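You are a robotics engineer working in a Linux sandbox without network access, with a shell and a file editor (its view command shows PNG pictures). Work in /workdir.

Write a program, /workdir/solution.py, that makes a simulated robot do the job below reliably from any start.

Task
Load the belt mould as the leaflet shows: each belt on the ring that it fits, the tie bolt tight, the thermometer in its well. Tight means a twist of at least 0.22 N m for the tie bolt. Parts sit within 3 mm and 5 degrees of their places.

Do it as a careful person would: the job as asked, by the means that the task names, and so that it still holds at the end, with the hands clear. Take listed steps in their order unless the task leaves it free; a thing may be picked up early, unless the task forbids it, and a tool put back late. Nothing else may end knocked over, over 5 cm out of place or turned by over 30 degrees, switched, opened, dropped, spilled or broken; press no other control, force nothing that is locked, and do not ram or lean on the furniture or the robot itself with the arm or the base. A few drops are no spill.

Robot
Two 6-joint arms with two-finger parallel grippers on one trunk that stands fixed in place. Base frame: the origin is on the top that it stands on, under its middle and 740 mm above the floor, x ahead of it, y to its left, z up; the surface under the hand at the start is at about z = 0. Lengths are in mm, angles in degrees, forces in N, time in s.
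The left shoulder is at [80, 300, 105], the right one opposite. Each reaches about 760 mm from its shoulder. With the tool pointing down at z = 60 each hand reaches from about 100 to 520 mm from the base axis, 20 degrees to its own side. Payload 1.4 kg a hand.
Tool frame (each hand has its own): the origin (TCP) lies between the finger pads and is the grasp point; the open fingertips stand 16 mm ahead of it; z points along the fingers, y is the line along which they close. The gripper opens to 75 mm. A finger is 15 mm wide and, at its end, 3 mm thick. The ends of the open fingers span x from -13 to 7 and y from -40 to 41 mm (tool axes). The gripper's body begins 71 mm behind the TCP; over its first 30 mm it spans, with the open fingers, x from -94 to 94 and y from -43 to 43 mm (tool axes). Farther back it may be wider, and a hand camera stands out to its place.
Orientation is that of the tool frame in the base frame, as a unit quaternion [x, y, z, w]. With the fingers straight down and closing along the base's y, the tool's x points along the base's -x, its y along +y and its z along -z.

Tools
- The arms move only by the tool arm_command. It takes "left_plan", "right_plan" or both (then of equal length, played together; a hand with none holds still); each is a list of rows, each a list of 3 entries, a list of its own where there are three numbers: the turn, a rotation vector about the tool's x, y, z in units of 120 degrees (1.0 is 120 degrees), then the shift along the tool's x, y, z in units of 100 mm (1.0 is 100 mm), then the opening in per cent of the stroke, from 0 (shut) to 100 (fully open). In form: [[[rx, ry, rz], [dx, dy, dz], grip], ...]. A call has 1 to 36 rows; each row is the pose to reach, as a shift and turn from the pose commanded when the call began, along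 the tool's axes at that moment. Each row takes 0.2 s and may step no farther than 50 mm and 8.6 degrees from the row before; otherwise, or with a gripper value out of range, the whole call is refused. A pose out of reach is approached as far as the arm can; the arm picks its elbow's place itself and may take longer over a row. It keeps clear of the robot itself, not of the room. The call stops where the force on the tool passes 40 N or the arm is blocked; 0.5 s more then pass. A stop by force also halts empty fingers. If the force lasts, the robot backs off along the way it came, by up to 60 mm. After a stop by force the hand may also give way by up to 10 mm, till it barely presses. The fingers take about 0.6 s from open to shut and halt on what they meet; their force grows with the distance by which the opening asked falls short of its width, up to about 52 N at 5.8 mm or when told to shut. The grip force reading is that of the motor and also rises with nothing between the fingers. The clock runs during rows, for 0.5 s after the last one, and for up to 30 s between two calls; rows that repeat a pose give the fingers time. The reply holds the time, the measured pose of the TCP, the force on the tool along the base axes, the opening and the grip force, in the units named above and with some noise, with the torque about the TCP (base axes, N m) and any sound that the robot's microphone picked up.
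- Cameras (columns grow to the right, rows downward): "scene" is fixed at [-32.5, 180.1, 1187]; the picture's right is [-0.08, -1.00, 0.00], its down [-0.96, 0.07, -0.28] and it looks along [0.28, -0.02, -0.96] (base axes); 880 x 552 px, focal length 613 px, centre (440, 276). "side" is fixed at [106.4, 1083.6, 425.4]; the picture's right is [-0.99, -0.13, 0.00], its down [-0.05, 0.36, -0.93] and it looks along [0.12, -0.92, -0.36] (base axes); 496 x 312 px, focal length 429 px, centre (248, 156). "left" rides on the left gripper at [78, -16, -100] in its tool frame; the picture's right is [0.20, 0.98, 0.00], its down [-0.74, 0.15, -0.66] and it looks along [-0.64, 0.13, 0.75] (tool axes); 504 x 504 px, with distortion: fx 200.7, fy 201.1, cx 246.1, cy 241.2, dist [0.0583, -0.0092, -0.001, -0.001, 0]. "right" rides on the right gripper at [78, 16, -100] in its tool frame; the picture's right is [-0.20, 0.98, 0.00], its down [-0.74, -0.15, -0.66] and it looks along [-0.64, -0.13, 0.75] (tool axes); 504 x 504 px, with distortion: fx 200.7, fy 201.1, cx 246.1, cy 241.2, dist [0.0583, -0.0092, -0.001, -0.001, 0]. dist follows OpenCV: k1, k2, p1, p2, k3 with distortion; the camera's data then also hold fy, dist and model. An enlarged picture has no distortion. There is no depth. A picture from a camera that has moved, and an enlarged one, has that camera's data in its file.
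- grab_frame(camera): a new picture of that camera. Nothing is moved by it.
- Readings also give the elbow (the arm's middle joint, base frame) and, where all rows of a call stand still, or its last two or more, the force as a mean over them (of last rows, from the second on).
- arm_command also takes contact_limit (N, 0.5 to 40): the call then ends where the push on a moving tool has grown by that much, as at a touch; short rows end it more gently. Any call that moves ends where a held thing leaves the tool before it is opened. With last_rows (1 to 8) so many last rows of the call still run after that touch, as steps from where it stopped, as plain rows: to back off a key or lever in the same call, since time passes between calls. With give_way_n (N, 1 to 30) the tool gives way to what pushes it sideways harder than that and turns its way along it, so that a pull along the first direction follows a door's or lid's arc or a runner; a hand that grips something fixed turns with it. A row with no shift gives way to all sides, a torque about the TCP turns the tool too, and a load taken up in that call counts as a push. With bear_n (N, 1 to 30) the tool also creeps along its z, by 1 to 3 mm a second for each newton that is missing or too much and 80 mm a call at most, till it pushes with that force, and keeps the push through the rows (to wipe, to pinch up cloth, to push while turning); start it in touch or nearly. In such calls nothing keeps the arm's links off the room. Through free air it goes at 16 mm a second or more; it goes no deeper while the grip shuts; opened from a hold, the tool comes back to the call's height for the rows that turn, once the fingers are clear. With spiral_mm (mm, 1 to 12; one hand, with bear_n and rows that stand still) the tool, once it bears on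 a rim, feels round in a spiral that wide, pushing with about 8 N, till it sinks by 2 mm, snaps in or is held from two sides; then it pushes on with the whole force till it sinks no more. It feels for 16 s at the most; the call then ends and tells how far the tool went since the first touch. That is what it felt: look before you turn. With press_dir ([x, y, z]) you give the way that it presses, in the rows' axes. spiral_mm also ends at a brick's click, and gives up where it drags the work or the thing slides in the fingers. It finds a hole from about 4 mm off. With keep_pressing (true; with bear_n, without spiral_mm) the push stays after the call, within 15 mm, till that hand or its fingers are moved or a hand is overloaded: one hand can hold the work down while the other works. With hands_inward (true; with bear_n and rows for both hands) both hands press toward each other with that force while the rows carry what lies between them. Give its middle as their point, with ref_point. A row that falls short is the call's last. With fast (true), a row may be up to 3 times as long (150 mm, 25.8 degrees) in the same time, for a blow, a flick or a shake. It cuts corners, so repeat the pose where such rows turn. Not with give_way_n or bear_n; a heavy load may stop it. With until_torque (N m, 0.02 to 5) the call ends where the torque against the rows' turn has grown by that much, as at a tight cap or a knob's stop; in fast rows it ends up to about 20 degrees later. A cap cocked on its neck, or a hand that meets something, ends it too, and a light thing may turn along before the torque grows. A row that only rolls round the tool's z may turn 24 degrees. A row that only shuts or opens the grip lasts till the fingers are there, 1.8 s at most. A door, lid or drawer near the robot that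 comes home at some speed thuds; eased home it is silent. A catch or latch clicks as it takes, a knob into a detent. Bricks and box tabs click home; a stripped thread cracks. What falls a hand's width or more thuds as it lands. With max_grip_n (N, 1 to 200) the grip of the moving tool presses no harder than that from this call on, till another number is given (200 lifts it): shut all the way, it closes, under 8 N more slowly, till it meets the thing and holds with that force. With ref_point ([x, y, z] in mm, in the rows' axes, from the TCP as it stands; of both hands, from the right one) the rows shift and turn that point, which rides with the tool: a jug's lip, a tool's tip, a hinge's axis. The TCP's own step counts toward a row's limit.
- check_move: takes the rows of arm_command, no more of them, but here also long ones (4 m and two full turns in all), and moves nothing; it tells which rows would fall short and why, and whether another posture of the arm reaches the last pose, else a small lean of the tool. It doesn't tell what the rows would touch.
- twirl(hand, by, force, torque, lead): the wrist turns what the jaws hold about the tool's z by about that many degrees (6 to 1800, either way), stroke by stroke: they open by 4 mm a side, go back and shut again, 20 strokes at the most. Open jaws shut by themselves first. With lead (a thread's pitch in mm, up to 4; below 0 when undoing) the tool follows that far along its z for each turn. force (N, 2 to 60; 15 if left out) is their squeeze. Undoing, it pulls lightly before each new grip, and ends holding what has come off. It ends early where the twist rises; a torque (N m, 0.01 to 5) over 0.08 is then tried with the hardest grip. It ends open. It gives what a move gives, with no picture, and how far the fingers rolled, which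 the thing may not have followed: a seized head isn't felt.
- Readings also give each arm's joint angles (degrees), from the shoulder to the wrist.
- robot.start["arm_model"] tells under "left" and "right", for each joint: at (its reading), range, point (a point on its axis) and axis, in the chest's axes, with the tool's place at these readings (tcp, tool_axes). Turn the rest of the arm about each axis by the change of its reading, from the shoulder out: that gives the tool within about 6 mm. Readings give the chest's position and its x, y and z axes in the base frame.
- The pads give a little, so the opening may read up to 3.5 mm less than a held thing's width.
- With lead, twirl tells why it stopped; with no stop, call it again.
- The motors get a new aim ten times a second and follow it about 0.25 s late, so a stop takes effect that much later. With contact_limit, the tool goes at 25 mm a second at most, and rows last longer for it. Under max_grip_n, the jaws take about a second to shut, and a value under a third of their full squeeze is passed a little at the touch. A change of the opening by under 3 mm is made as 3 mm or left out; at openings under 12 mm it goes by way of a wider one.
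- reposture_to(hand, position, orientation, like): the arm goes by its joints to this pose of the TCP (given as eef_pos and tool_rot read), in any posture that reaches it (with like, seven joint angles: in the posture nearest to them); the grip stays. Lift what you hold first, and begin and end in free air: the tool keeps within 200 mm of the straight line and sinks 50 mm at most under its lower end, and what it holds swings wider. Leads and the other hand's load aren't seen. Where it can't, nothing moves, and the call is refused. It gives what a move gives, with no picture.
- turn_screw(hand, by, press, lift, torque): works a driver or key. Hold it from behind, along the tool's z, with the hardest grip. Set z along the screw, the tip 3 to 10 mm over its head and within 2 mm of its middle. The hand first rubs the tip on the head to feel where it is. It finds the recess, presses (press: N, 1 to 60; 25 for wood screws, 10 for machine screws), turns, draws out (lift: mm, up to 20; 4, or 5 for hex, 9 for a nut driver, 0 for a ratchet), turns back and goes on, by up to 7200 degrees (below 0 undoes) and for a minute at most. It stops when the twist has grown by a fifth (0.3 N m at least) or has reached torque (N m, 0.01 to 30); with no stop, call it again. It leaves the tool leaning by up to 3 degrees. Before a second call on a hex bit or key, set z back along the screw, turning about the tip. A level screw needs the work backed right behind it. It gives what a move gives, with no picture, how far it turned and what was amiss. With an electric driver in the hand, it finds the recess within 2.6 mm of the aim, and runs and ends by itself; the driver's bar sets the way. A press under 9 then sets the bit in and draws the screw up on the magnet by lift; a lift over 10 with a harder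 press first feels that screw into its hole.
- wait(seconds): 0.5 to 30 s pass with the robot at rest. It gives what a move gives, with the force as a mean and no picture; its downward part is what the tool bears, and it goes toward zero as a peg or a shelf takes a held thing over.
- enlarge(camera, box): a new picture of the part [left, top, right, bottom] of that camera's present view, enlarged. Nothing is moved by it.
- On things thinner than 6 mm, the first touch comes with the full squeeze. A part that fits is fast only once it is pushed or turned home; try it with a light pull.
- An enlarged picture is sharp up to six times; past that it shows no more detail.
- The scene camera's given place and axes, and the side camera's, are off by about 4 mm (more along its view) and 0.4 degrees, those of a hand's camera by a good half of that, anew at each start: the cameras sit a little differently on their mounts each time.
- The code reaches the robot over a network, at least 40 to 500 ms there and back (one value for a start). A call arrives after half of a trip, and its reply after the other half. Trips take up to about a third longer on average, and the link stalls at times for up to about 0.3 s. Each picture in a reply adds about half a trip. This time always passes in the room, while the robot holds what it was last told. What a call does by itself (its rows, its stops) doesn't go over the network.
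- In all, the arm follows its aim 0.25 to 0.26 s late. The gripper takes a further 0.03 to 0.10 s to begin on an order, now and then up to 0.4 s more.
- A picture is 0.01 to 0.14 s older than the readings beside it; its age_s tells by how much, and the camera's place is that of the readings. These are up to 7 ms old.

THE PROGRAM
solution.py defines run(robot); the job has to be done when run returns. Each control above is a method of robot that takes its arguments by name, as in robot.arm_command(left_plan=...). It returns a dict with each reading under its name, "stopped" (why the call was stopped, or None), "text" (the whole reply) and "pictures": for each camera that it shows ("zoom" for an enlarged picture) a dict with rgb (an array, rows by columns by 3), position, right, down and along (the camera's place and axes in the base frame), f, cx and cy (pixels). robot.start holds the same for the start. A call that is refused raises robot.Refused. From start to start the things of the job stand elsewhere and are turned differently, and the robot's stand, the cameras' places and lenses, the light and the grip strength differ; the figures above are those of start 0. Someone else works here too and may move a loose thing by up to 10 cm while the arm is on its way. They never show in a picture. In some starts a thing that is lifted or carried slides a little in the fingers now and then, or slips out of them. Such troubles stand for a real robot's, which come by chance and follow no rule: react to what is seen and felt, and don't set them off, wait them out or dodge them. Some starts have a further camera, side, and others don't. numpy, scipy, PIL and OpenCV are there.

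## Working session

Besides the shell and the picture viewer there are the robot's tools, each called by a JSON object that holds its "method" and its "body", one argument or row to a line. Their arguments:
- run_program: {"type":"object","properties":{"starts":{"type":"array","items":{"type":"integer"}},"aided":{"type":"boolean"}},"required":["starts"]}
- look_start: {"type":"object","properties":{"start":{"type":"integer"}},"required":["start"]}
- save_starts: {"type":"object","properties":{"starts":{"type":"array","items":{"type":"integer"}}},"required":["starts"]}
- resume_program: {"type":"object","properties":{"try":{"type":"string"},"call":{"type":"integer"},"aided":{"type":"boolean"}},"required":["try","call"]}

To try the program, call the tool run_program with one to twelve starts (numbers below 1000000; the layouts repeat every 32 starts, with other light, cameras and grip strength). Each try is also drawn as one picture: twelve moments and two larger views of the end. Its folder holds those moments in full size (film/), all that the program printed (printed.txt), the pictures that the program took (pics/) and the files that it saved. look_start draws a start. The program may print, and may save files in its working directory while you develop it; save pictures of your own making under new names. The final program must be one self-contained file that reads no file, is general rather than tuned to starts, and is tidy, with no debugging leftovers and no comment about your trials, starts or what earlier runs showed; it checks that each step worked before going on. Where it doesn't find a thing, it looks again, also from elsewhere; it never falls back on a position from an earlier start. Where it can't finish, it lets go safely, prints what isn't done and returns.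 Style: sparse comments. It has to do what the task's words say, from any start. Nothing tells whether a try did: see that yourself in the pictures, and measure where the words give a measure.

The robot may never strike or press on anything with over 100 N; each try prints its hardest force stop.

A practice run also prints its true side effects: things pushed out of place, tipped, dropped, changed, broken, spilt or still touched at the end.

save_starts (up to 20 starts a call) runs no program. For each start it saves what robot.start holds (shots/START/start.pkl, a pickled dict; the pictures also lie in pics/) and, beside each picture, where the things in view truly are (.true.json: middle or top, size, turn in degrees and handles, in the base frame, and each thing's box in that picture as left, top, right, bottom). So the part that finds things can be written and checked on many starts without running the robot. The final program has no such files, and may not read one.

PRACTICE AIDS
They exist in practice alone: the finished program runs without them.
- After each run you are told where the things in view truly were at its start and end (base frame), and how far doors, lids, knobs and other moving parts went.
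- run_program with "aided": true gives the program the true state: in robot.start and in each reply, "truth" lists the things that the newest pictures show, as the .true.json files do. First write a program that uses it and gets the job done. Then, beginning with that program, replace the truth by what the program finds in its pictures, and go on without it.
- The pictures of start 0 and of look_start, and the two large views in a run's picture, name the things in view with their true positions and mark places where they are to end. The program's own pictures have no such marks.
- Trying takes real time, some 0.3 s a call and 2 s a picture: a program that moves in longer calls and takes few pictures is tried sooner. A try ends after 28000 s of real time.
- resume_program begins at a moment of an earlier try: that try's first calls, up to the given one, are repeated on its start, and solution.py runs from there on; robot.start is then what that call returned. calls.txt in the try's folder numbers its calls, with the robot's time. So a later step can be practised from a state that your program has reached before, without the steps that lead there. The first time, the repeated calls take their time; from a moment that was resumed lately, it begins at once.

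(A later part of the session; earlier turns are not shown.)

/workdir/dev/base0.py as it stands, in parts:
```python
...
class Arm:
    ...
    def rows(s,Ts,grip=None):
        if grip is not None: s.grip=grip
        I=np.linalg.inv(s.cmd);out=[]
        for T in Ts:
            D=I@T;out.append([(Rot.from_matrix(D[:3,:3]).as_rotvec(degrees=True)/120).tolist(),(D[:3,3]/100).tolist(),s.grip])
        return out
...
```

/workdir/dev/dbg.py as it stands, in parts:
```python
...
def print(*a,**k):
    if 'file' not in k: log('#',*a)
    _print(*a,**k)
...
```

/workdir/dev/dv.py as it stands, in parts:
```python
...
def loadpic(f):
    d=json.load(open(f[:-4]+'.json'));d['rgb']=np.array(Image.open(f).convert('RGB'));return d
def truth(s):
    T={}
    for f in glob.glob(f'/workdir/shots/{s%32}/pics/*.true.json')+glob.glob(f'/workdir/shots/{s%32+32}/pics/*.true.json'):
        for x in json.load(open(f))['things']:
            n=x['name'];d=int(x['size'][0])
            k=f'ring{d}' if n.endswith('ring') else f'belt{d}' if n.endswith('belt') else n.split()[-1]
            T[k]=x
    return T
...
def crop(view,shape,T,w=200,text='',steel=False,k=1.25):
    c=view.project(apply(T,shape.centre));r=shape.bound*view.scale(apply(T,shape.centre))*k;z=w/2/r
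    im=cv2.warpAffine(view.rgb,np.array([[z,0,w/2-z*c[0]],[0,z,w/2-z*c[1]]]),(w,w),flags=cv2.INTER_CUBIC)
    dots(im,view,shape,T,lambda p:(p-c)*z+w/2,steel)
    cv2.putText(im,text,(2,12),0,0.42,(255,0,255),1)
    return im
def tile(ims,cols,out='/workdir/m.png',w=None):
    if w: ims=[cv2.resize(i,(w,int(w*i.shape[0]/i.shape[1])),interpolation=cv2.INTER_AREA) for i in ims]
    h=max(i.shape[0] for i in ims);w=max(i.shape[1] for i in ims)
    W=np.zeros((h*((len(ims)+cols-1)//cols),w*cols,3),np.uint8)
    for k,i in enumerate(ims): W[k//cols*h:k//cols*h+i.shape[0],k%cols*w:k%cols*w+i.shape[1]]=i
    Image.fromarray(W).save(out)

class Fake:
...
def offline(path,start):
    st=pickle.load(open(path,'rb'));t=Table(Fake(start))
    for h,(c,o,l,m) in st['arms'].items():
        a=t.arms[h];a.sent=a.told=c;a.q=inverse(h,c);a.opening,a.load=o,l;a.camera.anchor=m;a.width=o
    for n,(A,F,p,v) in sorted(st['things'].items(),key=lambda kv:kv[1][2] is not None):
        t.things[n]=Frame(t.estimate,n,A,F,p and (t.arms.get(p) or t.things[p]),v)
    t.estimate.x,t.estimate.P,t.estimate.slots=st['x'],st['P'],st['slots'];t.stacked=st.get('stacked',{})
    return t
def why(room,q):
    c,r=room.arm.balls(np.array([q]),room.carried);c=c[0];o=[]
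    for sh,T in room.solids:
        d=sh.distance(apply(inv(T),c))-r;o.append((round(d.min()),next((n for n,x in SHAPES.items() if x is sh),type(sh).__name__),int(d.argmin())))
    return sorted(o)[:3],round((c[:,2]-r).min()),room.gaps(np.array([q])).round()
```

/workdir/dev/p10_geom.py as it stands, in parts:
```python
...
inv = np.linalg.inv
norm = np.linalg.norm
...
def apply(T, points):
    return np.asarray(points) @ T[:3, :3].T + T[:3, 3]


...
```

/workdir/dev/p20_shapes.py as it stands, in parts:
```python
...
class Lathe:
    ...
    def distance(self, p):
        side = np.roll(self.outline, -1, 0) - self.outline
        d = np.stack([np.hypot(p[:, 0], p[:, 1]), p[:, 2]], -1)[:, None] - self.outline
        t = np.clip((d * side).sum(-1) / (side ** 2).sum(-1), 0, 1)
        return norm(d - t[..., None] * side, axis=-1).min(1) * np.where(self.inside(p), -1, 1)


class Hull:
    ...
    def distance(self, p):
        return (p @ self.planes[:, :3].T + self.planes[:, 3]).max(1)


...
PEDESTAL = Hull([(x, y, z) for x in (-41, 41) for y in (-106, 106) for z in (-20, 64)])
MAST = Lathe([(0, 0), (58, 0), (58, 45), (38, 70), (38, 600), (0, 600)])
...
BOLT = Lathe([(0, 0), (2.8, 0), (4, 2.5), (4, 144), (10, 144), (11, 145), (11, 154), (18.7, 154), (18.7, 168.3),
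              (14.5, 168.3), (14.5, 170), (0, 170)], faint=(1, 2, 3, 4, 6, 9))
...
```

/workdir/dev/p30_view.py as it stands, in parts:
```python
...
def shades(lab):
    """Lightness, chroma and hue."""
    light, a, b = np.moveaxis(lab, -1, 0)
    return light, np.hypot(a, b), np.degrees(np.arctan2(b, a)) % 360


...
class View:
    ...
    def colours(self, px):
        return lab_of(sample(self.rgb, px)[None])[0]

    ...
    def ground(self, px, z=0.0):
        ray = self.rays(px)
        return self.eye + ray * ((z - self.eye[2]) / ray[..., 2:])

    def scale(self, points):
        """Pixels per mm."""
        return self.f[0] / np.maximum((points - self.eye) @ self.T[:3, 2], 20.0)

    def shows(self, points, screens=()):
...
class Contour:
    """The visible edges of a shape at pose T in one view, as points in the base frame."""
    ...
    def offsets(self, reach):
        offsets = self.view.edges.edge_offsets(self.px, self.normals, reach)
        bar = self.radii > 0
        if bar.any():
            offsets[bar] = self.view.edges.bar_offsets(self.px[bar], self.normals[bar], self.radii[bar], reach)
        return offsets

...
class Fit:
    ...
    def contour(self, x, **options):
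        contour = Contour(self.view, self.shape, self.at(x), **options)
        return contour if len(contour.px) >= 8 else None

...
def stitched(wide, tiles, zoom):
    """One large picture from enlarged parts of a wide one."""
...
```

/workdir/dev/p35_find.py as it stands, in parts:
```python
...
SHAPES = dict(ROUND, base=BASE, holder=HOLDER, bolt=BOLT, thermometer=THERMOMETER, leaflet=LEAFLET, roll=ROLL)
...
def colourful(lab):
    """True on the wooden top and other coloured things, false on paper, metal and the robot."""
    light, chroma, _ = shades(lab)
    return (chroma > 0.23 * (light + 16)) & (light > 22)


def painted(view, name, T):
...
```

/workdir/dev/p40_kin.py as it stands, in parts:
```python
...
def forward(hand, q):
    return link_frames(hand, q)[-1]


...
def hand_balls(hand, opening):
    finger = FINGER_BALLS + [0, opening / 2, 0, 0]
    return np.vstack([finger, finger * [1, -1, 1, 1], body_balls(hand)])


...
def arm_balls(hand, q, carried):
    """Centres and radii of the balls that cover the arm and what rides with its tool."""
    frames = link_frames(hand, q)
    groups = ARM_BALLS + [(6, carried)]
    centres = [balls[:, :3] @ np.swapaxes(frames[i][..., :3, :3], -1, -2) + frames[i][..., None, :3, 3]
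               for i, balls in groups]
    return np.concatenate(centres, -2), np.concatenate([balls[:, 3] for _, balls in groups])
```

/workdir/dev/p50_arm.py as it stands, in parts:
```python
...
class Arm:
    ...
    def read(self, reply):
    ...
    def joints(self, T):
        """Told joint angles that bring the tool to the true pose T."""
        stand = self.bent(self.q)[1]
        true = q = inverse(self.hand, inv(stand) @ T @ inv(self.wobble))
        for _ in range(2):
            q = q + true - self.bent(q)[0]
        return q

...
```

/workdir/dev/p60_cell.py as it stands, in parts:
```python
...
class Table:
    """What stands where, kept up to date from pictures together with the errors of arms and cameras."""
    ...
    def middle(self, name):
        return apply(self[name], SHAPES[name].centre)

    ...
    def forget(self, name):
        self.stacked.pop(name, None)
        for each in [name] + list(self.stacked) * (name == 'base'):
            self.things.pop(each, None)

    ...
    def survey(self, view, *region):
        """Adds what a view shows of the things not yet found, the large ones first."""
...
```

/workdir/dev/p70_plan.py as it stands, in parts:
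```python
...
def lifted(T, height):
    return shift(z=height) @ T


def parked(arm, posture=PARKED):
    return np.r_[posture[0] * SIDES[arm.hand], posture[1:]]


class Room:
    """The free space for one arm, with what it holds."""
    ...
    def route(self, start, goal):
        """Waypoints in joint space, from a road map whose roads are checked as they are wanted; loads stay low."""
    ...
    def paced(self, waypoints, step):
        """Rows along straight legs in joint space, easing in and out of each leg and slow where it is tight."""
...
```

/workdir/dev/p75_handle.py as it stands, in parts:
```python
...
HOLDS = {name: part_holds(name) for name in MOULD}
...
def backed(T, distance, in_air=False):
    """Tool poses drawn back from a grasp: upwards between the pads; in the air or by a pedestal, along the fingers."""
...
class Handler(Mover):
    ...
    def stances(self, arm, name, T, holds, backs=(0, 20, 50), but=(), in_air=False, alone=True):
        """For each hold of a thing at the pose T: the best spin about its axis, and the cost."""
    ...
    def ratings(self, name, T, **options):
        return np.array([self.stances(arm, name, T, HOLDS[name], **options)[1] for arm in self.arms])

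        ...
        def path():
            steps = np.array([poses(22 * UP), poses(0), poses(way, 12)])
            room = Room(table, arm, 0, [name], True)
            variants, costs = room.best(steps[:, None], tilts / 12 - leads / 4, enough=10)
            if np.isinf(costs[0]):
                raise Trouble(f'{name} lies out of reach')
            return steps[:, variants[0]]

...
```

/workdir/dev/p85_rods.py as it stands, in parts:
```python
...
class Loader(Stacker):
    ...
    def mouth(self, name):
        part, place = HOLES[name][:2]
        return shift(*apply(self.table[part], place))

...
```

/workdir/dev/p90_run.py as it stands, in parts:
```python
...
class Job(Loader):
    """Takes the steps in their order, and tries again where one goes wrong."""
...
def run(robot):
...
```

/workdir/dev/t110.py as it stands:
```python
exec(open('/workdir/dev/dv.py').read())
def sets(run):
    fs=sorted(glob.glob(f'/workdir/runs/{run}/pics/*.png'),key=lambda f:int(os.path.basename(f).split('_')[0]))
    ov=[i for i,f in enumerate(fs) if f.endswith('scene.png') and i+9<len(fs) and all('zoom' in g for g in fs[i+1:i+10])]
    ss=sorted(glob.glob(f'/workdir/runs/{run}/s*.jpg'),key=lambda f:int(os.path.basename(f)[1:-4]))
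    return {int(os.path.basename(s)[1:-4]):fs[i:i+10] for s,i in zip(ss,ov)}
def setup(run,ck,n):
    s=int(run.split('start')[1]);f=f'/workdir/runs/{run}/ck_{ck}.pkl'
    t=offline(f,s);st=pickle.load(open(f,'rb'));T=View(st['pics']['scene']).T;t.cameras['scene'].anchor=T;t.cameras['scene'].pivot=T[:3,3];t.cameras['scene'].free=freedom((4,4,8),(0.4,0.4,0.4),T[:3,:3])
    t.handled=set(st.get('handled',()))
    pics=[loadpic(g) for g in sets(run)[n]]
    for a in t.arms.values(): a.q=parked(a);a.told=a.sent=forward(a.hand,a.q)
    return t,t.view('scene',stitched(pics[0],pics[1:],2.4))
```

```bash
cd /workdir; sed -n '297,304p' runs/055_start291/calls.txt | cut -c1-250; cat > dev/t115.py <<'E'
exec(open('/workdir/dev/dv.py').read())
for ck in (299,302,304,306,308,310,313,318):
    t=offline(f'/workdir/runs/055_start291/ck_{ck}.pkl',291);job=Job(t);L,R=job.arms
    print(ck,L.q.round(),R.q.round(),t.middle('bolt'))
t=offline(f'/workdir/runs/055_start291/ck_299.pkl',291);job=Job(t);L,R=job.arms
n='bolt';way=dict(backs=(0,47,130));g=job.ratings(n,lifted(job.mouth(n),-95),**way)
ways=[job.stances(a,n,t[n],HOLDS[n]) for a in job.arms];c=g+[w[1] for w in ways]
for k in np.argsort(c.ravel())[:6]:
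    a,h=np.unravel_index(k,c.shape);hold=HOLDS[n][h];T=t[n]@ways[a][0][h]@inv(hold.T);print(a,h,c[a,h].round(2),job.arms[a].joints(T).round(),job.arms[a].joints(backed(T,50)).round())
a,h=np.unravel_index(c.argmin(),c.shape);hold=HOLDS[n][h];T=backed(t[n]@ways[a][0][h]@inv(hold.T),50)
R.q=parked(R);R.sent=R.told=forward('right',R.q)
room=Room(t,L,75);w=room.route(L.aim,L.joints(T));print(np.round(w))
def selfgap(q):
    c,r=arm_balls('left',q,hand_balls('left',75));hand=c[12:]
    ua=(cdist(hand,c[:7])-r[:7]-r[12:,None]);ft=PEDESTAL.distance(hand-L.foot)-r[12:];m=MAST.distance(c)-r
    return round(ua.min()),round(ft.min()),round(m.min()),int(m.argmin())
for i,q in enumerate(room.paced(w,40)): print(i,q.round(),selfgap(q),why(room,q))
E
python dev/t115.py
```

```text
297 909.4 s arm_command
298 914.1 s arm_command
299 914.4 s enlarge
300 922.7 s arm_command
301 927.0 s arm_command
302 928.9 s arm_command
303 932.8 s arm_command
304 934.7 s arm_command
299 [-50.  17.  71.  70.  -2.   1.] [-75.  -3.  60.  45.   0.   0.] [-75.14  91.46  18.71]
302 [-136.   10.   98.   65.    1.  -31.] [-75.  -3.  60.  45.   0.   0.] [-75.14  91.46  18.71]
304 [-134.    7.   96.   72.    5.  -32.] [-75.  -3.  60.  45.   0.   0.] [-75.14  91.46  18.71]
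306 [-135.    7.   96.   70.    2.  -32.] [-75.  -3.  60.  45.   0.   0.] [-75.14  91.46  18.71]
308 [-130.   -0.  123.   59.   21.  -19.] [-75.  -3.  60.  45.   0.   0.] [-75.14  91.46  18.71]
310 [-130.  -10.  114.   50.   14.  -13.] [-75.  -3.  60.  45.   0.   0.] [-75.14  91.46  18.71]
313 [-130.  -10.  105.   56.   13.  -11.] [-75.  -3.  60.  45.   0.   0.] [-75.14  91.46  18.71]
318 [75. -3. 60. 45.  0.  0.] [123. -42.  92.  82.   0.  -0.] [-75.14  91.46  18.71]
0 5 1.41 [-121.   15.  110.   56.    8.  -29.] [-122.   13.  100.   68.    8.  -30.]
0 3 3.36 [-122.   28.   95.   72.   10.  -33.] [-124.   28.   85.   83.   10.  -35.]
0 19 3.87 [-122.   13.  112.   56.    8.  -30.] [-123.   11.  103.   67.    7.  -31.]
0 17 4.54 [-119.   21.  104.   65.    3.  -28.] [-120.   19.   95.   76.    2.  -29.]
1 1 4.66 [121.  21. 104.  41. -29.  24.] [123.  20.  94.  53. -29.  26.]
1 2 5.87 [119.  28.  91.  55. -24.  26.] [121.  28.  80.  67. -25.  28.]
[[ -50.   17.   71.   70.   -2.    1.]
 [ -86.  -42.   92.   82.    0.    0.]
 [-122.  -42.   92.   82.    0.    0.]
 [-138.   18.   99.   63.    1.  -36.]
 [-122.   13.  100.   68.    8.  -30.]]
0 [-51.  16.  71.  71.  -2.   1.] (107, 175, 128, 7) ([(30, 'collar', 17), (42, 'cover', 17), (54, 'ring 36', 17)], 49, array([30.]))
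1 [-53.  12.  73.  71.  -2.   1.] (105, 186, 132, 7) ([(39, 'collar', 17), (52, 'cover', 17), (65, 'ring 36', 17)], 49, array([39.]))
2 [-56.   7.  74.  72.  -2.   1.] (102, 177, 124, 9) ([(60, 'collar', 17), (73, 'cover', 17), (86, 'ring 36', 17)], 49, array([49.]))
3 [-59.   2.  76.  73.  -2.   1.] (99, 164, 114, 10) ([(85, 'collar', 17), (98, 'cover', 17), (110, 'ring 36', 17)], 49, array([49.]))
4 [-62.  -3.  78.  74.  -1.   1.] (96, 181, 95, 62) ([(95, 'Lathe', 62), (112, 'collar', 30), (123, 'cover', 17)], 49, array([49.]))
5 [-66.  -8.  80.  75.  -1.   1.] (92, 196, 73, 62) ([(75, 'Lathe', 62), (139, 'collar', 30), (143, 'base', 0)], 49, array([49.]))
6 [-69. -14.  82.  76.  -1.   1.] (88, 208, 58, 68) ([(60, 'Lathe', 68), (143, 'base', 0), (143, 'bolt', 0)], 49, array([49.]))
7 [-72. -20.  84.  78.  -1.   0.] (81, 219, 43, 65) ([(47, 'Lathe', 65), (142, 'bolt', 0), (143, 'base', 0)], 49, array([47.]))
8 [-76. -26.  86.  79.  -1.   0.] (75, 227, 44, 65) ([(47, 'Lathe', 65), (141, 'bolt', 0), (143, 'base', 0)], 49, array([47.]))
9 [-80. -32.  88.  80.  -0.   0.] (68, 232, 60, 65) ([(64, 'Lathe', 65), (140, 'bolt', 0), (142, 'base', 0)], 49, array([49.]))
10 [-84. -38.  91.  81.  -0.   0.] (62, 234, 87, 65) ([(90, 'Lathe', 65), (139, 'bolt', 0), (142, 'base', 0)], 49, array([49.]))
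11 [-86. -41.  92.  82.  -0.   0.] (58, 234, 103, 65) ([(105, 'Lathe', 65), (138, 'bolt', 0), (142, 'base', 0)], 49, array([49.]))
12 [-86. -42.  92.  82.   0.   0.] (58, 233, 106, 65) ([(109, 'Lathe', 65), (138, 'bolt', 0), (142, 'base', 0)], 49, array([49.]))
13 [-88. -42.  92.  82.   0.   0.] (58, 233, 107, 49) ([(110, 'Lathe', 65), (137, 'bolt', 0), (142, 'base', 0)], 49, array([49.]))
14 [-94. -42.  92.  82.   0.   0.] (58, 233, 110, 49) ([(114, 'Lathe', 49), (136, 'bolt', 0), (142, 'base', 0)], 49, array([49.]))
15 [-100.  -42.   92.   82.    0.    0.] (58, 233, 116, 49) ([(119, 'Lathe', 49), (135, 'bolt', 0), (142, 'base', 0)], 49, array([49.]))
16 [-106.  -42.   92.   82.    0.    0.] (58, 233, 111, 23) ([(120, 'Lathe', 23), (133, 'bolt', 0), (143, 'base', 0)], 49, array([49.]))
17 [-112.  -42.   92.   82.    0.    0.] (58, 233, 108, 23) ([(115, 'Lathe', 39), (132, 'bolt', 0), (143, 'base', 0)], 49, array([49.]))
18 [-118.  -42.   92.   82.    0.    0.] (58, 233, 106, 39) ([(111, 'Lathe', 39), (132, 'bolt', 0), (144, 'base', 0)], 49, array([49.]))
19 [-121.  -42.   92.   82.    0.    0.] (58, 233, 105, 39) ([(110, 'Lathe', 39), (131, 'bolt', 0), (144, 'base', 0)], 49, array([49.]))
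20 [-122.  -42.   92.   82.    0.    0.] (58, 233, 105, 39) ([(110, 'Lathe', 39), (131, 'bolt', 0), (144, 'base', 0)], 49, array([49.]))
21 [-123.  -40.   92.   81.    0.   -1.] (60, 228, 94, 39) ([(99, 'Lathe', 39), (131, 'bolt', 0), (144, 'base', 0)], 49, array([49.]))
22 [-124.  -35.   93.   80.    0.   -4.] (66, 214, 70, 39) ([(74, 'Lathe', 39), (131, 'bolt', 0), (145, 'base', 0)], 49, array([49.]))
23 [-125.  -29.   93.   78.    0.   -8.] (72, 198, 50, 39) ([(54, 'Lathe', 39), (131, 'bolt', 0), (145, 'base', 0)], 49, array([49.]))
24 [-127.  -24.   94.   76.    0.  -11.] (80, 179, 38, 39) ([(40, 'Lathe', 39), (131, 'bolt', 0), (145, 'base', 0)], 49, array([40.]))
25 [-128.  -20.   95.   75.    1.  -13.] (85, 162, 34, 39) ([(34, 'Lathe', 39), (131, 'bolt', 0), (145, 'base', 0)], 49, array([34.]))
26 [-129.  -15.   95.   74.    1.  -16.] (91, 145, 35, 39) ([(34, 'Lathe', 39), (131, 'bolt', 0), (145, 'base', 0)], 49, array([34.]))
27 [-130.  -11.   96.   72.    1.  -18.] (97, 126, 40, 39) ([(38, 'Lathe', 39), (131, 'bolt', 0), (146, 'base', 0)], 49, array([38.]))
28 [-132.   -6.   96.   71.    1.  -21.] (105, 113, 50, 39) ([(47, 'Lathe', 39), (131, 'bolt', 0), (146, 'base', 0)], 49, array([47.]))
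29 [-133.   -1.   97.   69.    1.  -25.] (113, 116, 63, 39) ([(58, 'Lathe', 39), (119, 'bolt', 17), (146, 'base', 0)], 49, array([49.]))
30 [-134.    5.   97.   67.    1.  -28.] (122, 112, 75, 10) ([(70, 'Lathe', 39), (97, 'bolt', 17), (146, 'base', 0)], 49, array([49.]))
31 [-136.   10.   98.   66.    1.  -31.] (131, 126, 82, 10) ([(79, 'bolt', 17), (82, 'Lathe', 39), (146, 'base', 0)], 49, array([49.]))
32 [-137.   15.   99.   64.    1.  -34.] (140, 137, 85, 9) ([(65, 'bolt', 17), (88, 'Lathe', 9), (147, 'base', 0)], 49, array([49.]))
33 [-138.   18.   99.   63.    1.  -36.] (144, 142, 87, 9) ([(62, 'bolt', 17), (90, 'Lathe', 7), (147, 'base', 0)], 36, array([36.]))
34 [-138.   18.   99.   63.    1.  -36.] (145, 143, 87, 7) ([(61, 'bolt', 17), (89, 'Lathe', 7), (147, 'base', 0)], 34, array([34.]))
35 [-137.   18.   99.   63.    2.  -35.] (143, 134, 81, 9) ([(54, 'bolt', 17), (84, 'Lathe', 9), (147, 'base', 0)], 35, array([35.]))
36 [-132.   16.   99.   65.    4.  -34.] (136, 110, 62, 9) ([(38, 'bolt', 17), (58, 'Lathe', 39), (146, 'base', 0)], 41, array([38.]))
37 [-128.   15.  100.   66.    5.  -32.] (129, 115, 36, 39) ([(31, 'Lathe', 39), (35, 'bolt', 17), (145, 'base', 0)], 46, array([31.]))
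38 [-125.   14.  100.   67.    6.  -31.] (125, 121, 20, 39) ([(15, 'Lathe', 39), (40, 'bolt', 17), (145, 'base', 0)], 49, array([15.]))
39 [-124.   14.  100.   67.    7.  -31.] (122, 123, 11, 39) ([(6, 'Lathe', 39), (45, 'bolt', 17), (145, 'base', 0)], 49, array([6.]))
40 [-123.   13.  100.   67.    7.  -30.] (120, 119, 2, 39) ([(-3, 'Lathe', 39), (48, 'bolt', 23), (144, 'base', 0)], 49, array([-3.]))
41 [-122.   13.  100.   68.    7.  -30.] (119, 116, -2, 39) ([(-7, 'Lathe', 39), (50, 'bolt', 49), (143, 'Hull', 13)], 49, array([-7.]))
42 [-122.   13.  100.   68.    8.  -30.] (119, 116, -3, 39) ([(-8, 'Lathe', 39), (49, 'bolt', 49), (143, 'Hull', 13)], 49, array([-8.]))
```

View /workdir/runs/055_start291/film.png

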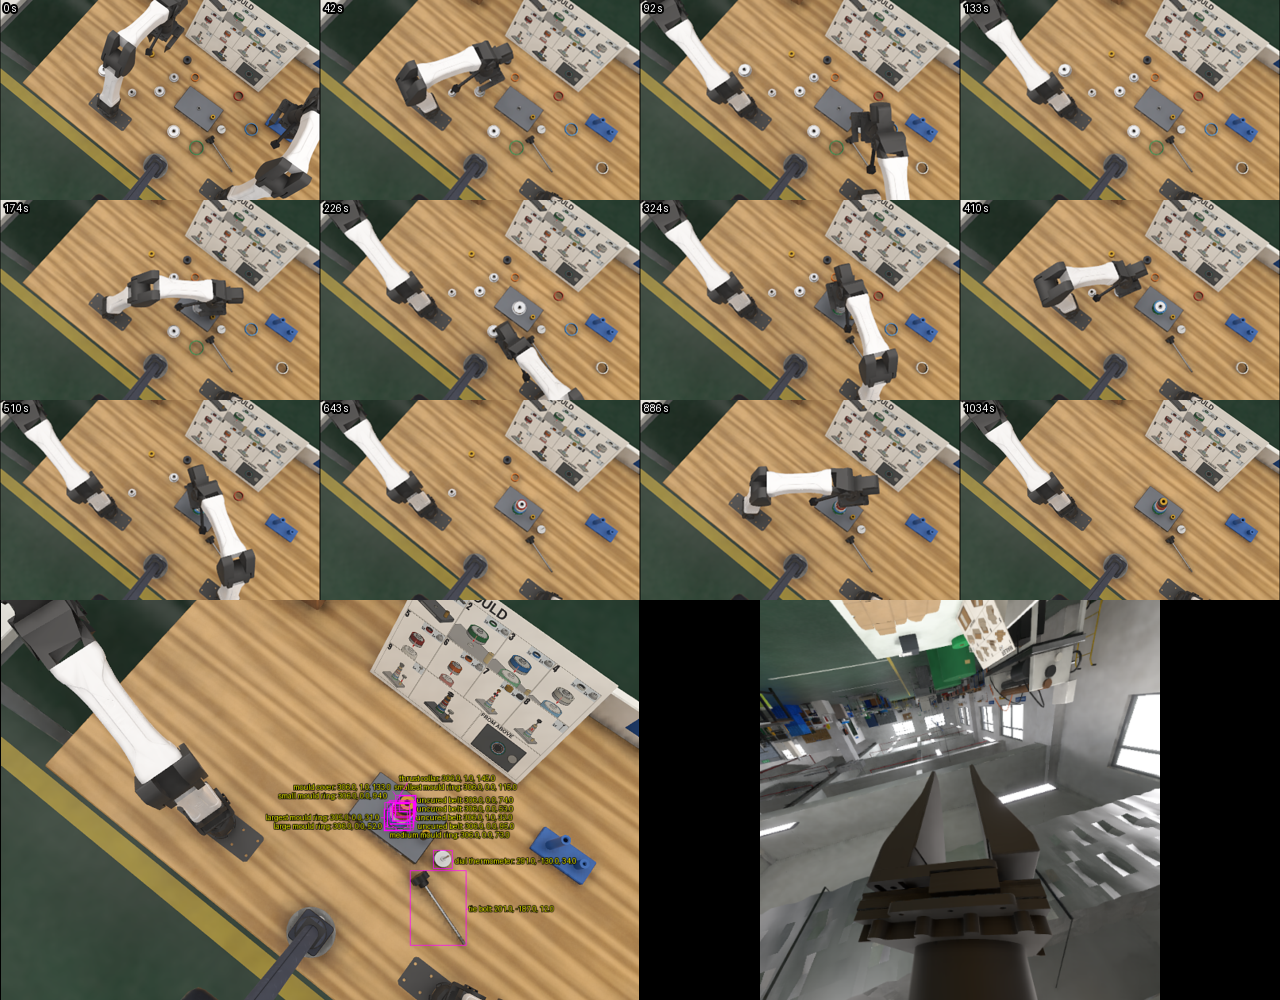

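```bash
cd /workdir; grep -E 'survey|bolt|#' runs/055_start291/log.txt | cut -c1-220 | head -14; ls runs/055_start291/*.pkl | head -3; cat > dev/t116.py <<'E'
exec(open('/workdir/dev/t110.py').read())
_m=merit;ims=[]
def merit(name,fit):
    m=_m(name,fit)
    if name=='bolt':
        print(round(m,2),'sup',round(fit.support,2),'share',round(fit.share,2),painted(fit.view,name,fit.T),apply(fit.T,BOLT.centre))
        if m>0.4: ims.append(crop(view,SHAPES[name],fit.T,330,'%.2f'%m,True,k=1.3))
    return m
ck=sorted(int(f.split('_')[-1][:-4]) for f in glob.glob('/workdir/runs/055_start291/ck_*.pkl'))[0]
t,view=setup('055_start291',ck,14);ims.append(crop(view,BOLT,t['bolt'],330,'noted',True,k=1.3))
t.forget('bolt');t.forget('thermometer');t.handled=set();t.survey(view)
tile(ims[:8],4)
E
python dev/t116.py
```

```text
   5 c2 >> look_from_above ['base', 'leaflet', 'ring 60', 'belt 60', 'ring 54', 'belt 54', 'ring 48', 'belt 48', 'ring 42', 'belt 42', 'ring 36', 'belt 36', 'cover', 'collar', 'bolt', 'thermometer']
  85 c14    see scene bolt OK sup 0.79 sh 1.00 moved [ 6.1 -0.1 -0.1] 0.1
 101 c14 survey scene 74s  missing []
 912 c276 survey left 0s [('collar', array([421., 244.,   8.]))] missing []
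 912 c276 # collar was not where it had been seen
 971 c299 >> insert bolt
 972 c299 plan bolt 0.1s direct [0. 0.] stations 0
 972 c299 pick bolt left axis [-1.   0.   0.1] at [118.2   0.   -0.4]
 982 c301 # left arm: ["row 18 (row 18: the arm would meet the robot's body; short by 17.0 mm and 2.0 degrees)"]
 983 c302 >> insert bolt
 983 c302 plan bolt 0.1s direct [0. 0.] stations 0
 984 c302 pick bolt left axis [-1.   0.   0.1] at [118.2   0.   -0.4]
 987 c303 # left arm: ["row 11 (row 11: the arm would meet the robot's body; short by 11.0 mm and 1.0 degrees)"]
 989 c304 >> insert bolt
runs/055_start291/ck_106.pkl
runs/055_start291/ck_125.pkl
runs/055_start291/ck_149.pkl
0.73 sup 0.73 share 1.0 True [ 201.21 -187.44   16.98]
0.73 sup 0.73 share 1.0 True [ 202.1  -187.75   12.24]
0.58 sup 0.79 share 1.0 True [-75.28  91.69  17.05]
0.59 sup 0.79 share 1.0 True [-75.79  91.65  11.87]
0.44 sup 0.49 share 1.0 True [ 194.34 -205.86   17.96]
0.66 sup 0.66 share 1.0 True [ 200.91 -188.48   16.59]
0.75 sup 0.75 share 1.0 True [ 201.1  -186.94   18.42]
0.74 sup 0.74 share 1.0 True [ 202.14 -187.56   12.32]
0.4 sup 0.59 share 1.0 True [-75.4   66.61  17.12]
0.43 sup 0.61 share 1.0 True [-75.86  66.41  12.13]
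0.02 sup 0.24 share 0.99 True [ 513.55 -153.77   12.38]
0.02 sup 0.22 share 0.99 True [ 509.71 -158.11   12.37]
```

View /workdir/m.png

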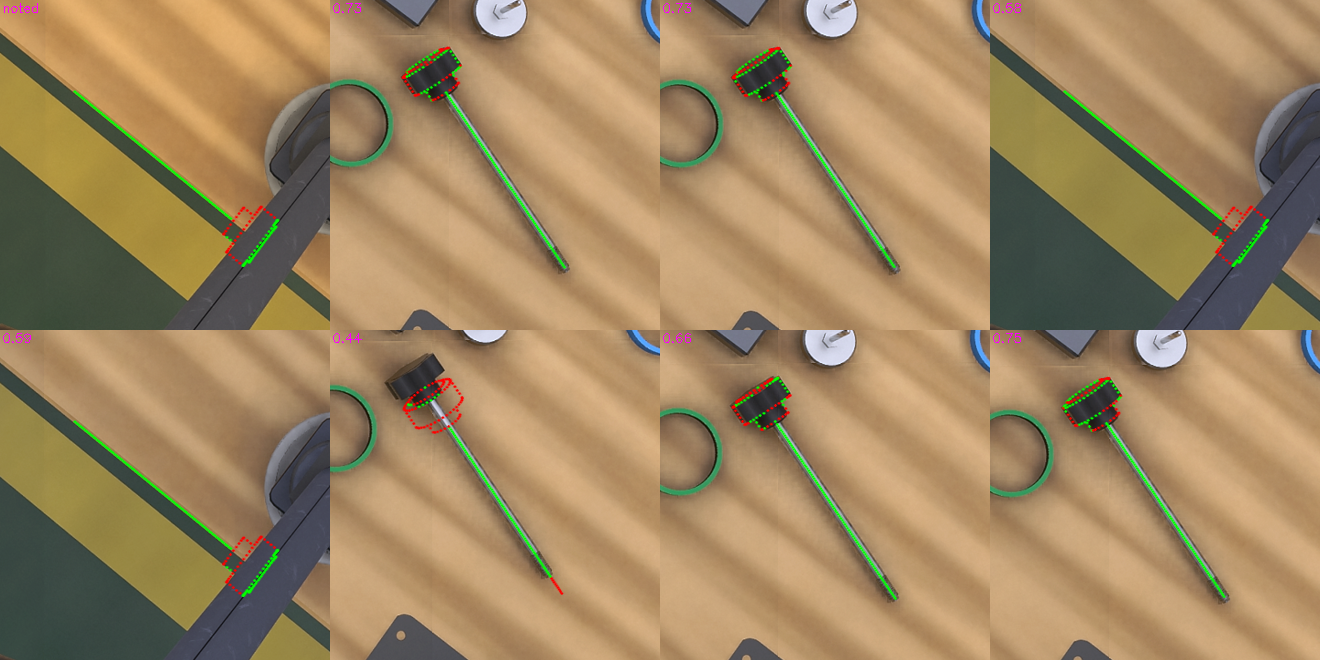

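```bash
cd /workdir; cat >> dev/t110.py <<'E'
def fresh(run,k=0):
    s=int(run.split('start')[1]);F=Fake(s)
    F.start['pictures']={c:loadpic(f'/workdir/runs/{run}/pics/000_{c}.png') for c in ('scene','left','right')}
    t=Table(F)
    for a in t.arms.values(): a.q=parked(a);a.told=a.sent=forward(a.hand,a.q)
    pics=[loadpic(g) for g in list(sets(run).values())[k]]
    return t,t.view('scene',stitched(pics[0],pics[1:],2.4))
E
cat > dev/t116.py <<'E'
exec(open('/workdir/dev/t110.py').read())
_m=merit;ims=[]
def merit(name,fit):
    m=_m(name,fit)
    if name=='bolt':
        print(round(m,2),'sup',round(fit.support,2),'share',round(fit.share,2),painted(fit.view,name,fit.T),apply(fit.T,BOLT.centre))
        if m>0.4: ims.append(crop(view,SHAPES[name],fit.T,330,'%.2f'%m,True,k=1.3))
    return m
print(list(sets('055_start291').items())[0])
t,view=fresh('055_start291');t.survey(view)
for n in t.things: print(n,t.middle(n).round())
tile(ims[:8],4)
E
python dev/t116.py; head -22 runs/055_start291/log.txt | cut -c1-150
```

```text
(14, ['/workdir/runs/055_start291/pics/007_scene.png', '/workdir/runs/055_start291/pics/008_zoom.png', '/workdir/runs/055_start291/pics/009_zoom.png', '/workdir/runs/055_start291/pics/010_zoom.png', '/workdir/runs/055_start291/pics/011_zoom.png', '/workdir/runs/055_start291/pics/012_zoom.png', '/workdir/runs/055_start291/pics/013_zoom.png', '/workdir/runs/055_start291/pics/014_zoom.png', '/workdir/runs/055_start291/pics/015_zoom.png', '/workdir/runs/055_start291/pics/016_zoom.png'])
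0.73 sup 0.73 share 1.0 True [ 199.75 -187.91   17.05]
0.73 sup 0.73 share 1.0 True [ 200.67 -188.18   12.2 ]
0.76 sup 0.78 share 1.0 True [-81.62  92.41  17.4 ]
0.59 sup 0.79 share 1.0 True [-76.04  92.25  11.89]
0.44 sup 0.49 share 1.0 True [ 194.76 -204.56   11.81]
0.47 sup 0.5 share 1.0 True [ 194.83 -200.79   18.01]
0.75 sup 0.75 share 1.0 True [ 199.67 -187.37   18.38]
0.27 sup 0.49 share 1.0 False [ 205.48 -172.36   17.02]
0.43 sup 0.61 share 1.0 True [-75.74  67.09  17.09]
0.42 sup 0.61 share 1.0 True [-76.23  67.    12.11]
0.04 sup 0.27 share 0.98 True [ 514.15 -154.14   11.97]
0.02 sup 0.24 share 0.77 True [378.35 -96.43  11.82]
base [305.  -2.  10.]
holder [ 453. -334.    6.]
leaflet [636.  33. 133.]
belt 42 [ 459. -110.    6.]
belt 36 [413.  92.   6.]
belt 48 [ 311. -424.    6.]
belt 54 [ 369. -234.    6.]
belt 60 [164. -92.   6.]
ring 60 [195. 436.  13.]
ring 42 [355. 168.  13.]
ring 48 [266. 180.  13.]
ring 36 [187. 273.  13.]
ring 54 [161.  26.  13.]
collar [383. 315.   8.]
cover [458. 169.  10.]
bolt [-76.  92.  19.]
thermometer [ 290. -132.   34.]
   5 c2 >> look_from_above ['base', 'leaflet', 'ring 60', 'belt 60', 'ring 54', 'belt 54', 'ring 48', 'belt 48', 'ring 42', 'belt 42', 'ring 36', 'bel
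  36 c14    see scene base OK sup 0.91 sh 1.00 moved [-0.3  0.   1.2] 0.2
  38 c14    see scene holder OK sup 0.78 sh 1.00 moved [-1.5  1.1 -0.4] 0.1
  51 c14    see scene belt 42 OK sup 0.98 sh 1.00 moved [ 0.1 -0.  -0.4] 0.1
  51 c14    see scene belt 36 OK sup 0.98 sh 1.00 moved [ 0.2  0.  -0.3] 0.0
  51 c14    see scene belt 48 OK sup 0.97 sh 1.00 moved [ 0.3 -0.2 -0.6] 0.1
  52 c14    see scene belt 54 OK sup 0.98 sh 1.00 moved [ 0.4 -0.3 -0.4] 0.1
  52 c14    see scene belt 60 OK sup 0.88 sh 1.00 moved [ 0.3 -0.3 -0.9] 0.0
  53 c14    see scene ring 60 OK sup 0.90 sh 1.00 moved [ 0.1 -0.2  0. ] 0.0
  53 c14    see scene ring 42 OK sup 0.91 sh 1.00 moved [ 0.2 -0.1  0.1] 0.0
  54 c14    see scene ring 48 OK sup 0.91 sh 1.00 moved [ 0.1 -0.2  0.1] 0.0
  55 c14    see scene ring 36 OK sup 0.91 sh 1.00 moved [ 0.1 -0.2  0. ] 0.0
  55 c14    see scene ring 54 OK sup 0.96 sh 1.00 moved [-0.  -0.2 -0. ] 0.1
  56 c14    see scene collar OK sup 0.87 sh 1.00 moved [ 0.1 -0.1 -0. ] 0.0
  56 c14    see scene cover OK sup 0.78 sh 1.00 moved [ 0.1 -0.1 -0. ] 0.0
  85 c14    see scene bolt OK sup 0.79 sh 1.00 moved [ 6.1 -0.1 -0.1] 0.1
 101 c14    see scene thermometer OK sup 0.73 sh 1.00 moved [-0.   0.   0.1] 0.0
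 101 c14 survey scene 74s  missing []
 112 c16   settle left 1 err [-0.5  0.3  0.5] 0.1 q [-26.  -2. 106.  74.  -0.  -0.] F [-1.0, 0.4, -0.2] w 75.0 dr [ 0. -0.  0.  0.  0. -0.]
 114 c17    see left fingers OK sup 0.89 sh 1.00 moved [ 0.6  0.5 -1.6] 0.1
 114 c17    see left group OK sup 0.75 sh 0.70 moved [-10.7  -2.    2.9] 2.4
 114 c17    see left base OK sup 0.78 sh 0.82 moved [ 0.  -0.1 -0. ] 0.3
```

```bash
cd /workdir; cat > dev/t117.py <<'E'
exec(open('/workdir/dev/t110.py').read())
_m=merit;rows=[]
def merit(name,fit):
    m=_m(name,fit)
    if m>0.3:
        view=fit.view;contour=Contour(view,fit.shape,fit.T,most=150)
        aside=contour.normals*(1.5+3*view.scale(fit.T[:3,3])+contour.radii)[:,None]
        px=np.vstack([contour.px+aside,contour.px-aside]);around=px[view.shows(view.ground(px,-1.0),[(fit.shape,fit.T)])]
        col=wood=0.6
        if len(around):
            lab=view.colours(around);c=colourful(lab);h=shades(lab)[2];col=c.mean();wood=(c&(h>45)&(h<100)).mean()
        ok=np.abs(contour.offsets(3))<1.5
        key={'bolt':'bolt','thermometer':'thermometer'}.get(name,name.replace(' ',''))
        tr=TR.get(key);d=norm(apply(fit.T,fit.shape.centre)[:2]-tr['centre'][:2]) if tr else -1
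        rows.append((run,name,d,m,fit.support,fit.share,col,wood,ok[contour.radii==0].mean(),ok[contour.radii>0].mean() if (contour.radii>0).any() else 1,*apply(fit.T,fit.shape.centre)[:2]))
    return m
runs=sorted(os.path.basename(r) for k in ('045','048','051','055') for r in glob.glob(f'/workdir/runs/{k}_start*'))[int(sys.argv[1])::2]
for run in runs:
    try:
        TR=truth(int(run.split('start')[1]));t,view=fresh(run);t.survey(view)
    except Exception as e: print(run,repr(e))
    pickle.dump(rows,open(f'/workdir/dev/feat{sys.argv[1]}.pkl','wb'))
E
(OMP_NUM_THREADS=1 timeout 570 python dev/t117.py 0 &  OMP_NUM_THREADS=1 timeout 570 python dev/t117.py 1; wait)
```

```text
(no output)
```

```bash
cd /workdir; grep -v ' see ' runs/055_start281/log.txt | sed -n '/c5[67] /,/c59 /p' | cut -c1-200 | head; grep -v ' see ' runs/055_start281/log.txt | sed -n '/c232 /,/c262 /p' | cut -c1-200 | head -40;  sed -n '56,60p;238,242p' runs/055_start281/calls.txt
```

```text
 200 c56   way up cover [0.79, 0.64] [0. 0. 1.] -> [0. 0. 1.]
 200 c56 >> drag left ring 36 [-70.    1.3  -0. ]
 202 c57   grip (0,) {'max_grip_n': 12} 0.0 14.2
 207 c58 # left arm: held back
 207 c58 >> recover left arm: held back 1
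 208 c59 # left arm: held back
 679 c232 belt 60 left seated True [ 0.4 -0.2  0. ]
 679 c232 checkpoint 232
 679 c232 >> stack ring 54
 679 c232 plan ring 54 0.0s direct [0.  0.5] stations 0
 679 c232 pick ring 54 left axis [-0.6  0.  -0.8] at [11.8  0.  23.8]
 683 c234   settle left 1 err [ 0.  -0.2 -0.9] 0.3 q [19. 48. 54. 40.  3. -3.] F [-1.5, -0.7, -0.5] w 57.4 dr [-0.   0.1 -0.   0.2  0.  -0.1]
 687 c236   settle left 2 err [ 0.8 -0.5  0.4] 0.2 q [19. 48. 60. 33.  3. -3.] F [-0.8, -0.1, -0.4] w 57.4 dr [-0.   0.1 -0.   0.1  0.  -0.1]
 690 c238   settle left 4 err [ 0.6  0.2 -0. ] 0.2 q [19. 49. 63. 29.  3. -3.] F [0.4, 0.5, 0.2] w 57.4 dr [-0.   0.1 -0.   0.1  0.  -0.1]
 691 c239   grip (0,) {'max_grip_n': 30} 45.0 27.4
 693 c240 # left arm: held back
 693 c240 >> recover left arm: held back 1
 693 c241   grip (0,) {} 45.0 28.0
 694 c242 checkpoint 242
 694 c242 >> stack ring 54
 705 c244   settle left 1 err [-0.9  1.9  2.4] 1.6 q [-13.  -2. 120.  23.  -2.   4.] F [-0.5, 0.4, -1.4] w 45.0 dr [ 0. -0. -0. -0.  0.  0.]
 710 c246   settle left 3 err [1.3 0.4 1.3] 0.2 q [-12.   0. 122.  19.  -3.   3.] F [0.9, -1.1, -0.3] w 45.0 dr [ 0. -0. -0. -0.  0.  0.]
 713 c247   settle left 1 err [0.4 0.  1.2] 0.1 q [-12.   0. 122.  19.  -4.   3.] F [0.5, 0.8, -0.6] w 45.0 dr [ 0. -0. -0. -0.  0.  0.]
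 719 c249   settle left 4 err [0.8 0.1 1.2] 0.3 q [-12.   1. 124.  16.  -3.   3.] F [0.8, -0.5, -1.0] w 45.0 dr [ 0. -0. -0. -0.  0.  0.]
 720 c250   grip (np.float64(58.0),) {} 57.9 0.0
 722 c251   settle left 5 err [ 3.7 -0.8  5.4] 1.3 q [-12.  -1. 119.  22.  -4.   3.] F [0.3, -0.6, -1.0] w 57.9 dr [ 0.  -0.1 -0.  -0.2 -0.   0. ]
 723 c252 ring 54 left seated True [-0.1 -0.2  0. ]
 723 c252 checkpoint 252
 724 c252 >> stack belt 54
 724 c252 plan belt 54 0.2s direct [0.  0.5] stations 0
 724 c252 pick belt 54 right axis [-0.7  0.  -0.7] at [10.3 25.4 19.8]
 732 c255   settle right 1 err [-0.5 -0.1 -0.7] 0.1 q [ -2. -22. 143.  10.   4.  -4.] F [-0.3, -0.7, -0.3] w 15.7 dr [-0.  -0.   0.  -0.1  0.   0. ]
 736 c257   settle right 2 err [-0.6 -0.3 -1. ] 0.3 q [ -2. -19. 148.   3.   3.  -4.] F [-0.5, -0.1, -1.5] w 15.7 dr [-0.  0.  0.  0.  0. -0.]
 739 c259   settle right 4 err [ 0.2  0.2 -0.6] 0.1 q [ -2. -16. 151.  -4.   3.  -4.] F [0.0, -0.8, -1.1] w 15.7 dr [-0.  0.  0.  0.  0. -0.]
 741 c260   grip (0,) {'max_grip_n': 12} 2.9 13.1
 751 c263   settle right 1 err [ 0.1 -0.3 -1.3] 0.1 q [52. 50. 46. 35.  1. -1.] F [1.6, 3.3, 0.9] w 2.9 dr [-0.  -0.   0.  -0.1 -0.  -0. ]
 758 c265   settle right 3 err [-1.2 -0.5  0.5] 0.4 q [53. 50. 49. 32. -2. -2.] F [1.2, 0.6, 1.0] w 2.9 dr [-0.   0.  -0.   0.3  0.   0. ]
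 761 c266   settle right 1 err [-0.7 -0.6 -1.7] 0.3 q [53. 50. 50. 32. -2. -2.] F [-1.2, -1.7, -0.2] w 2.9 dr [-0.  -0.   0.   0.2  0.   0. ]
 764 c267   settle right 1 err [ 0.1  0.5 -2.8] 0.1 q [53. 50. 49. 31. -2. -2.] F [-0.6, -0.9, -0.6] w 2.9 dr [-0.   0.   0.1  0.1  0.   0. ]
 767 c268   settle right 1 err [-0.5 -0.4 -2.6] 0.3 q [53. 50. 49. 32. -2. -2.] F [1.1, 1.0, 0.7] w 2.9 dr [-0.   0.1  0.1  0.1  0.   0. ]
 771 c269   settle right 1 err [-0.4 -1.1 -3.1] 0.4 q [53. 50. 49. 32. -2. -2.] F [0.4, 0.6, -0.2] w 2.9 dr [-0.   0.1  0.1  0.1  0.1  0. ]
 779 c271   settle right 4 err [0.9 1.  0.6] 0.4 q [53. 50. 52. 29. -2. -2.] F [-0.4, -1.3, 0.3] w 2.9 dr [-0.   0.1  0.1  0.1  0.1  0. ]
 781 c272   grip (6.9,) {} 7.7 0.1
 784 c273   settle right 5 err [-0.6  0.5  0.3] 0.1 q [53. 51. 44. 37. -2. -2.] F [1.8, 1.9, 0.1] w 7.7 dr [-0.   0.1  0.   0.2  0.1 -0. ]
 786 c274 belt 54 right seated True [0.2 0.7 0. ]
 786 c274 checkpoint 274
56 171.3 s enlarge
57 176.0 s arm_command
58 183.2 s arm_command
59 184.7 s arm_command
60 185.6 s arm_command
238 665.7 s arm_command
239 667.5 s arm_command
240 669.2 s arm_command
241 670.5 s arm_command
242 671.9 s arm_command
```

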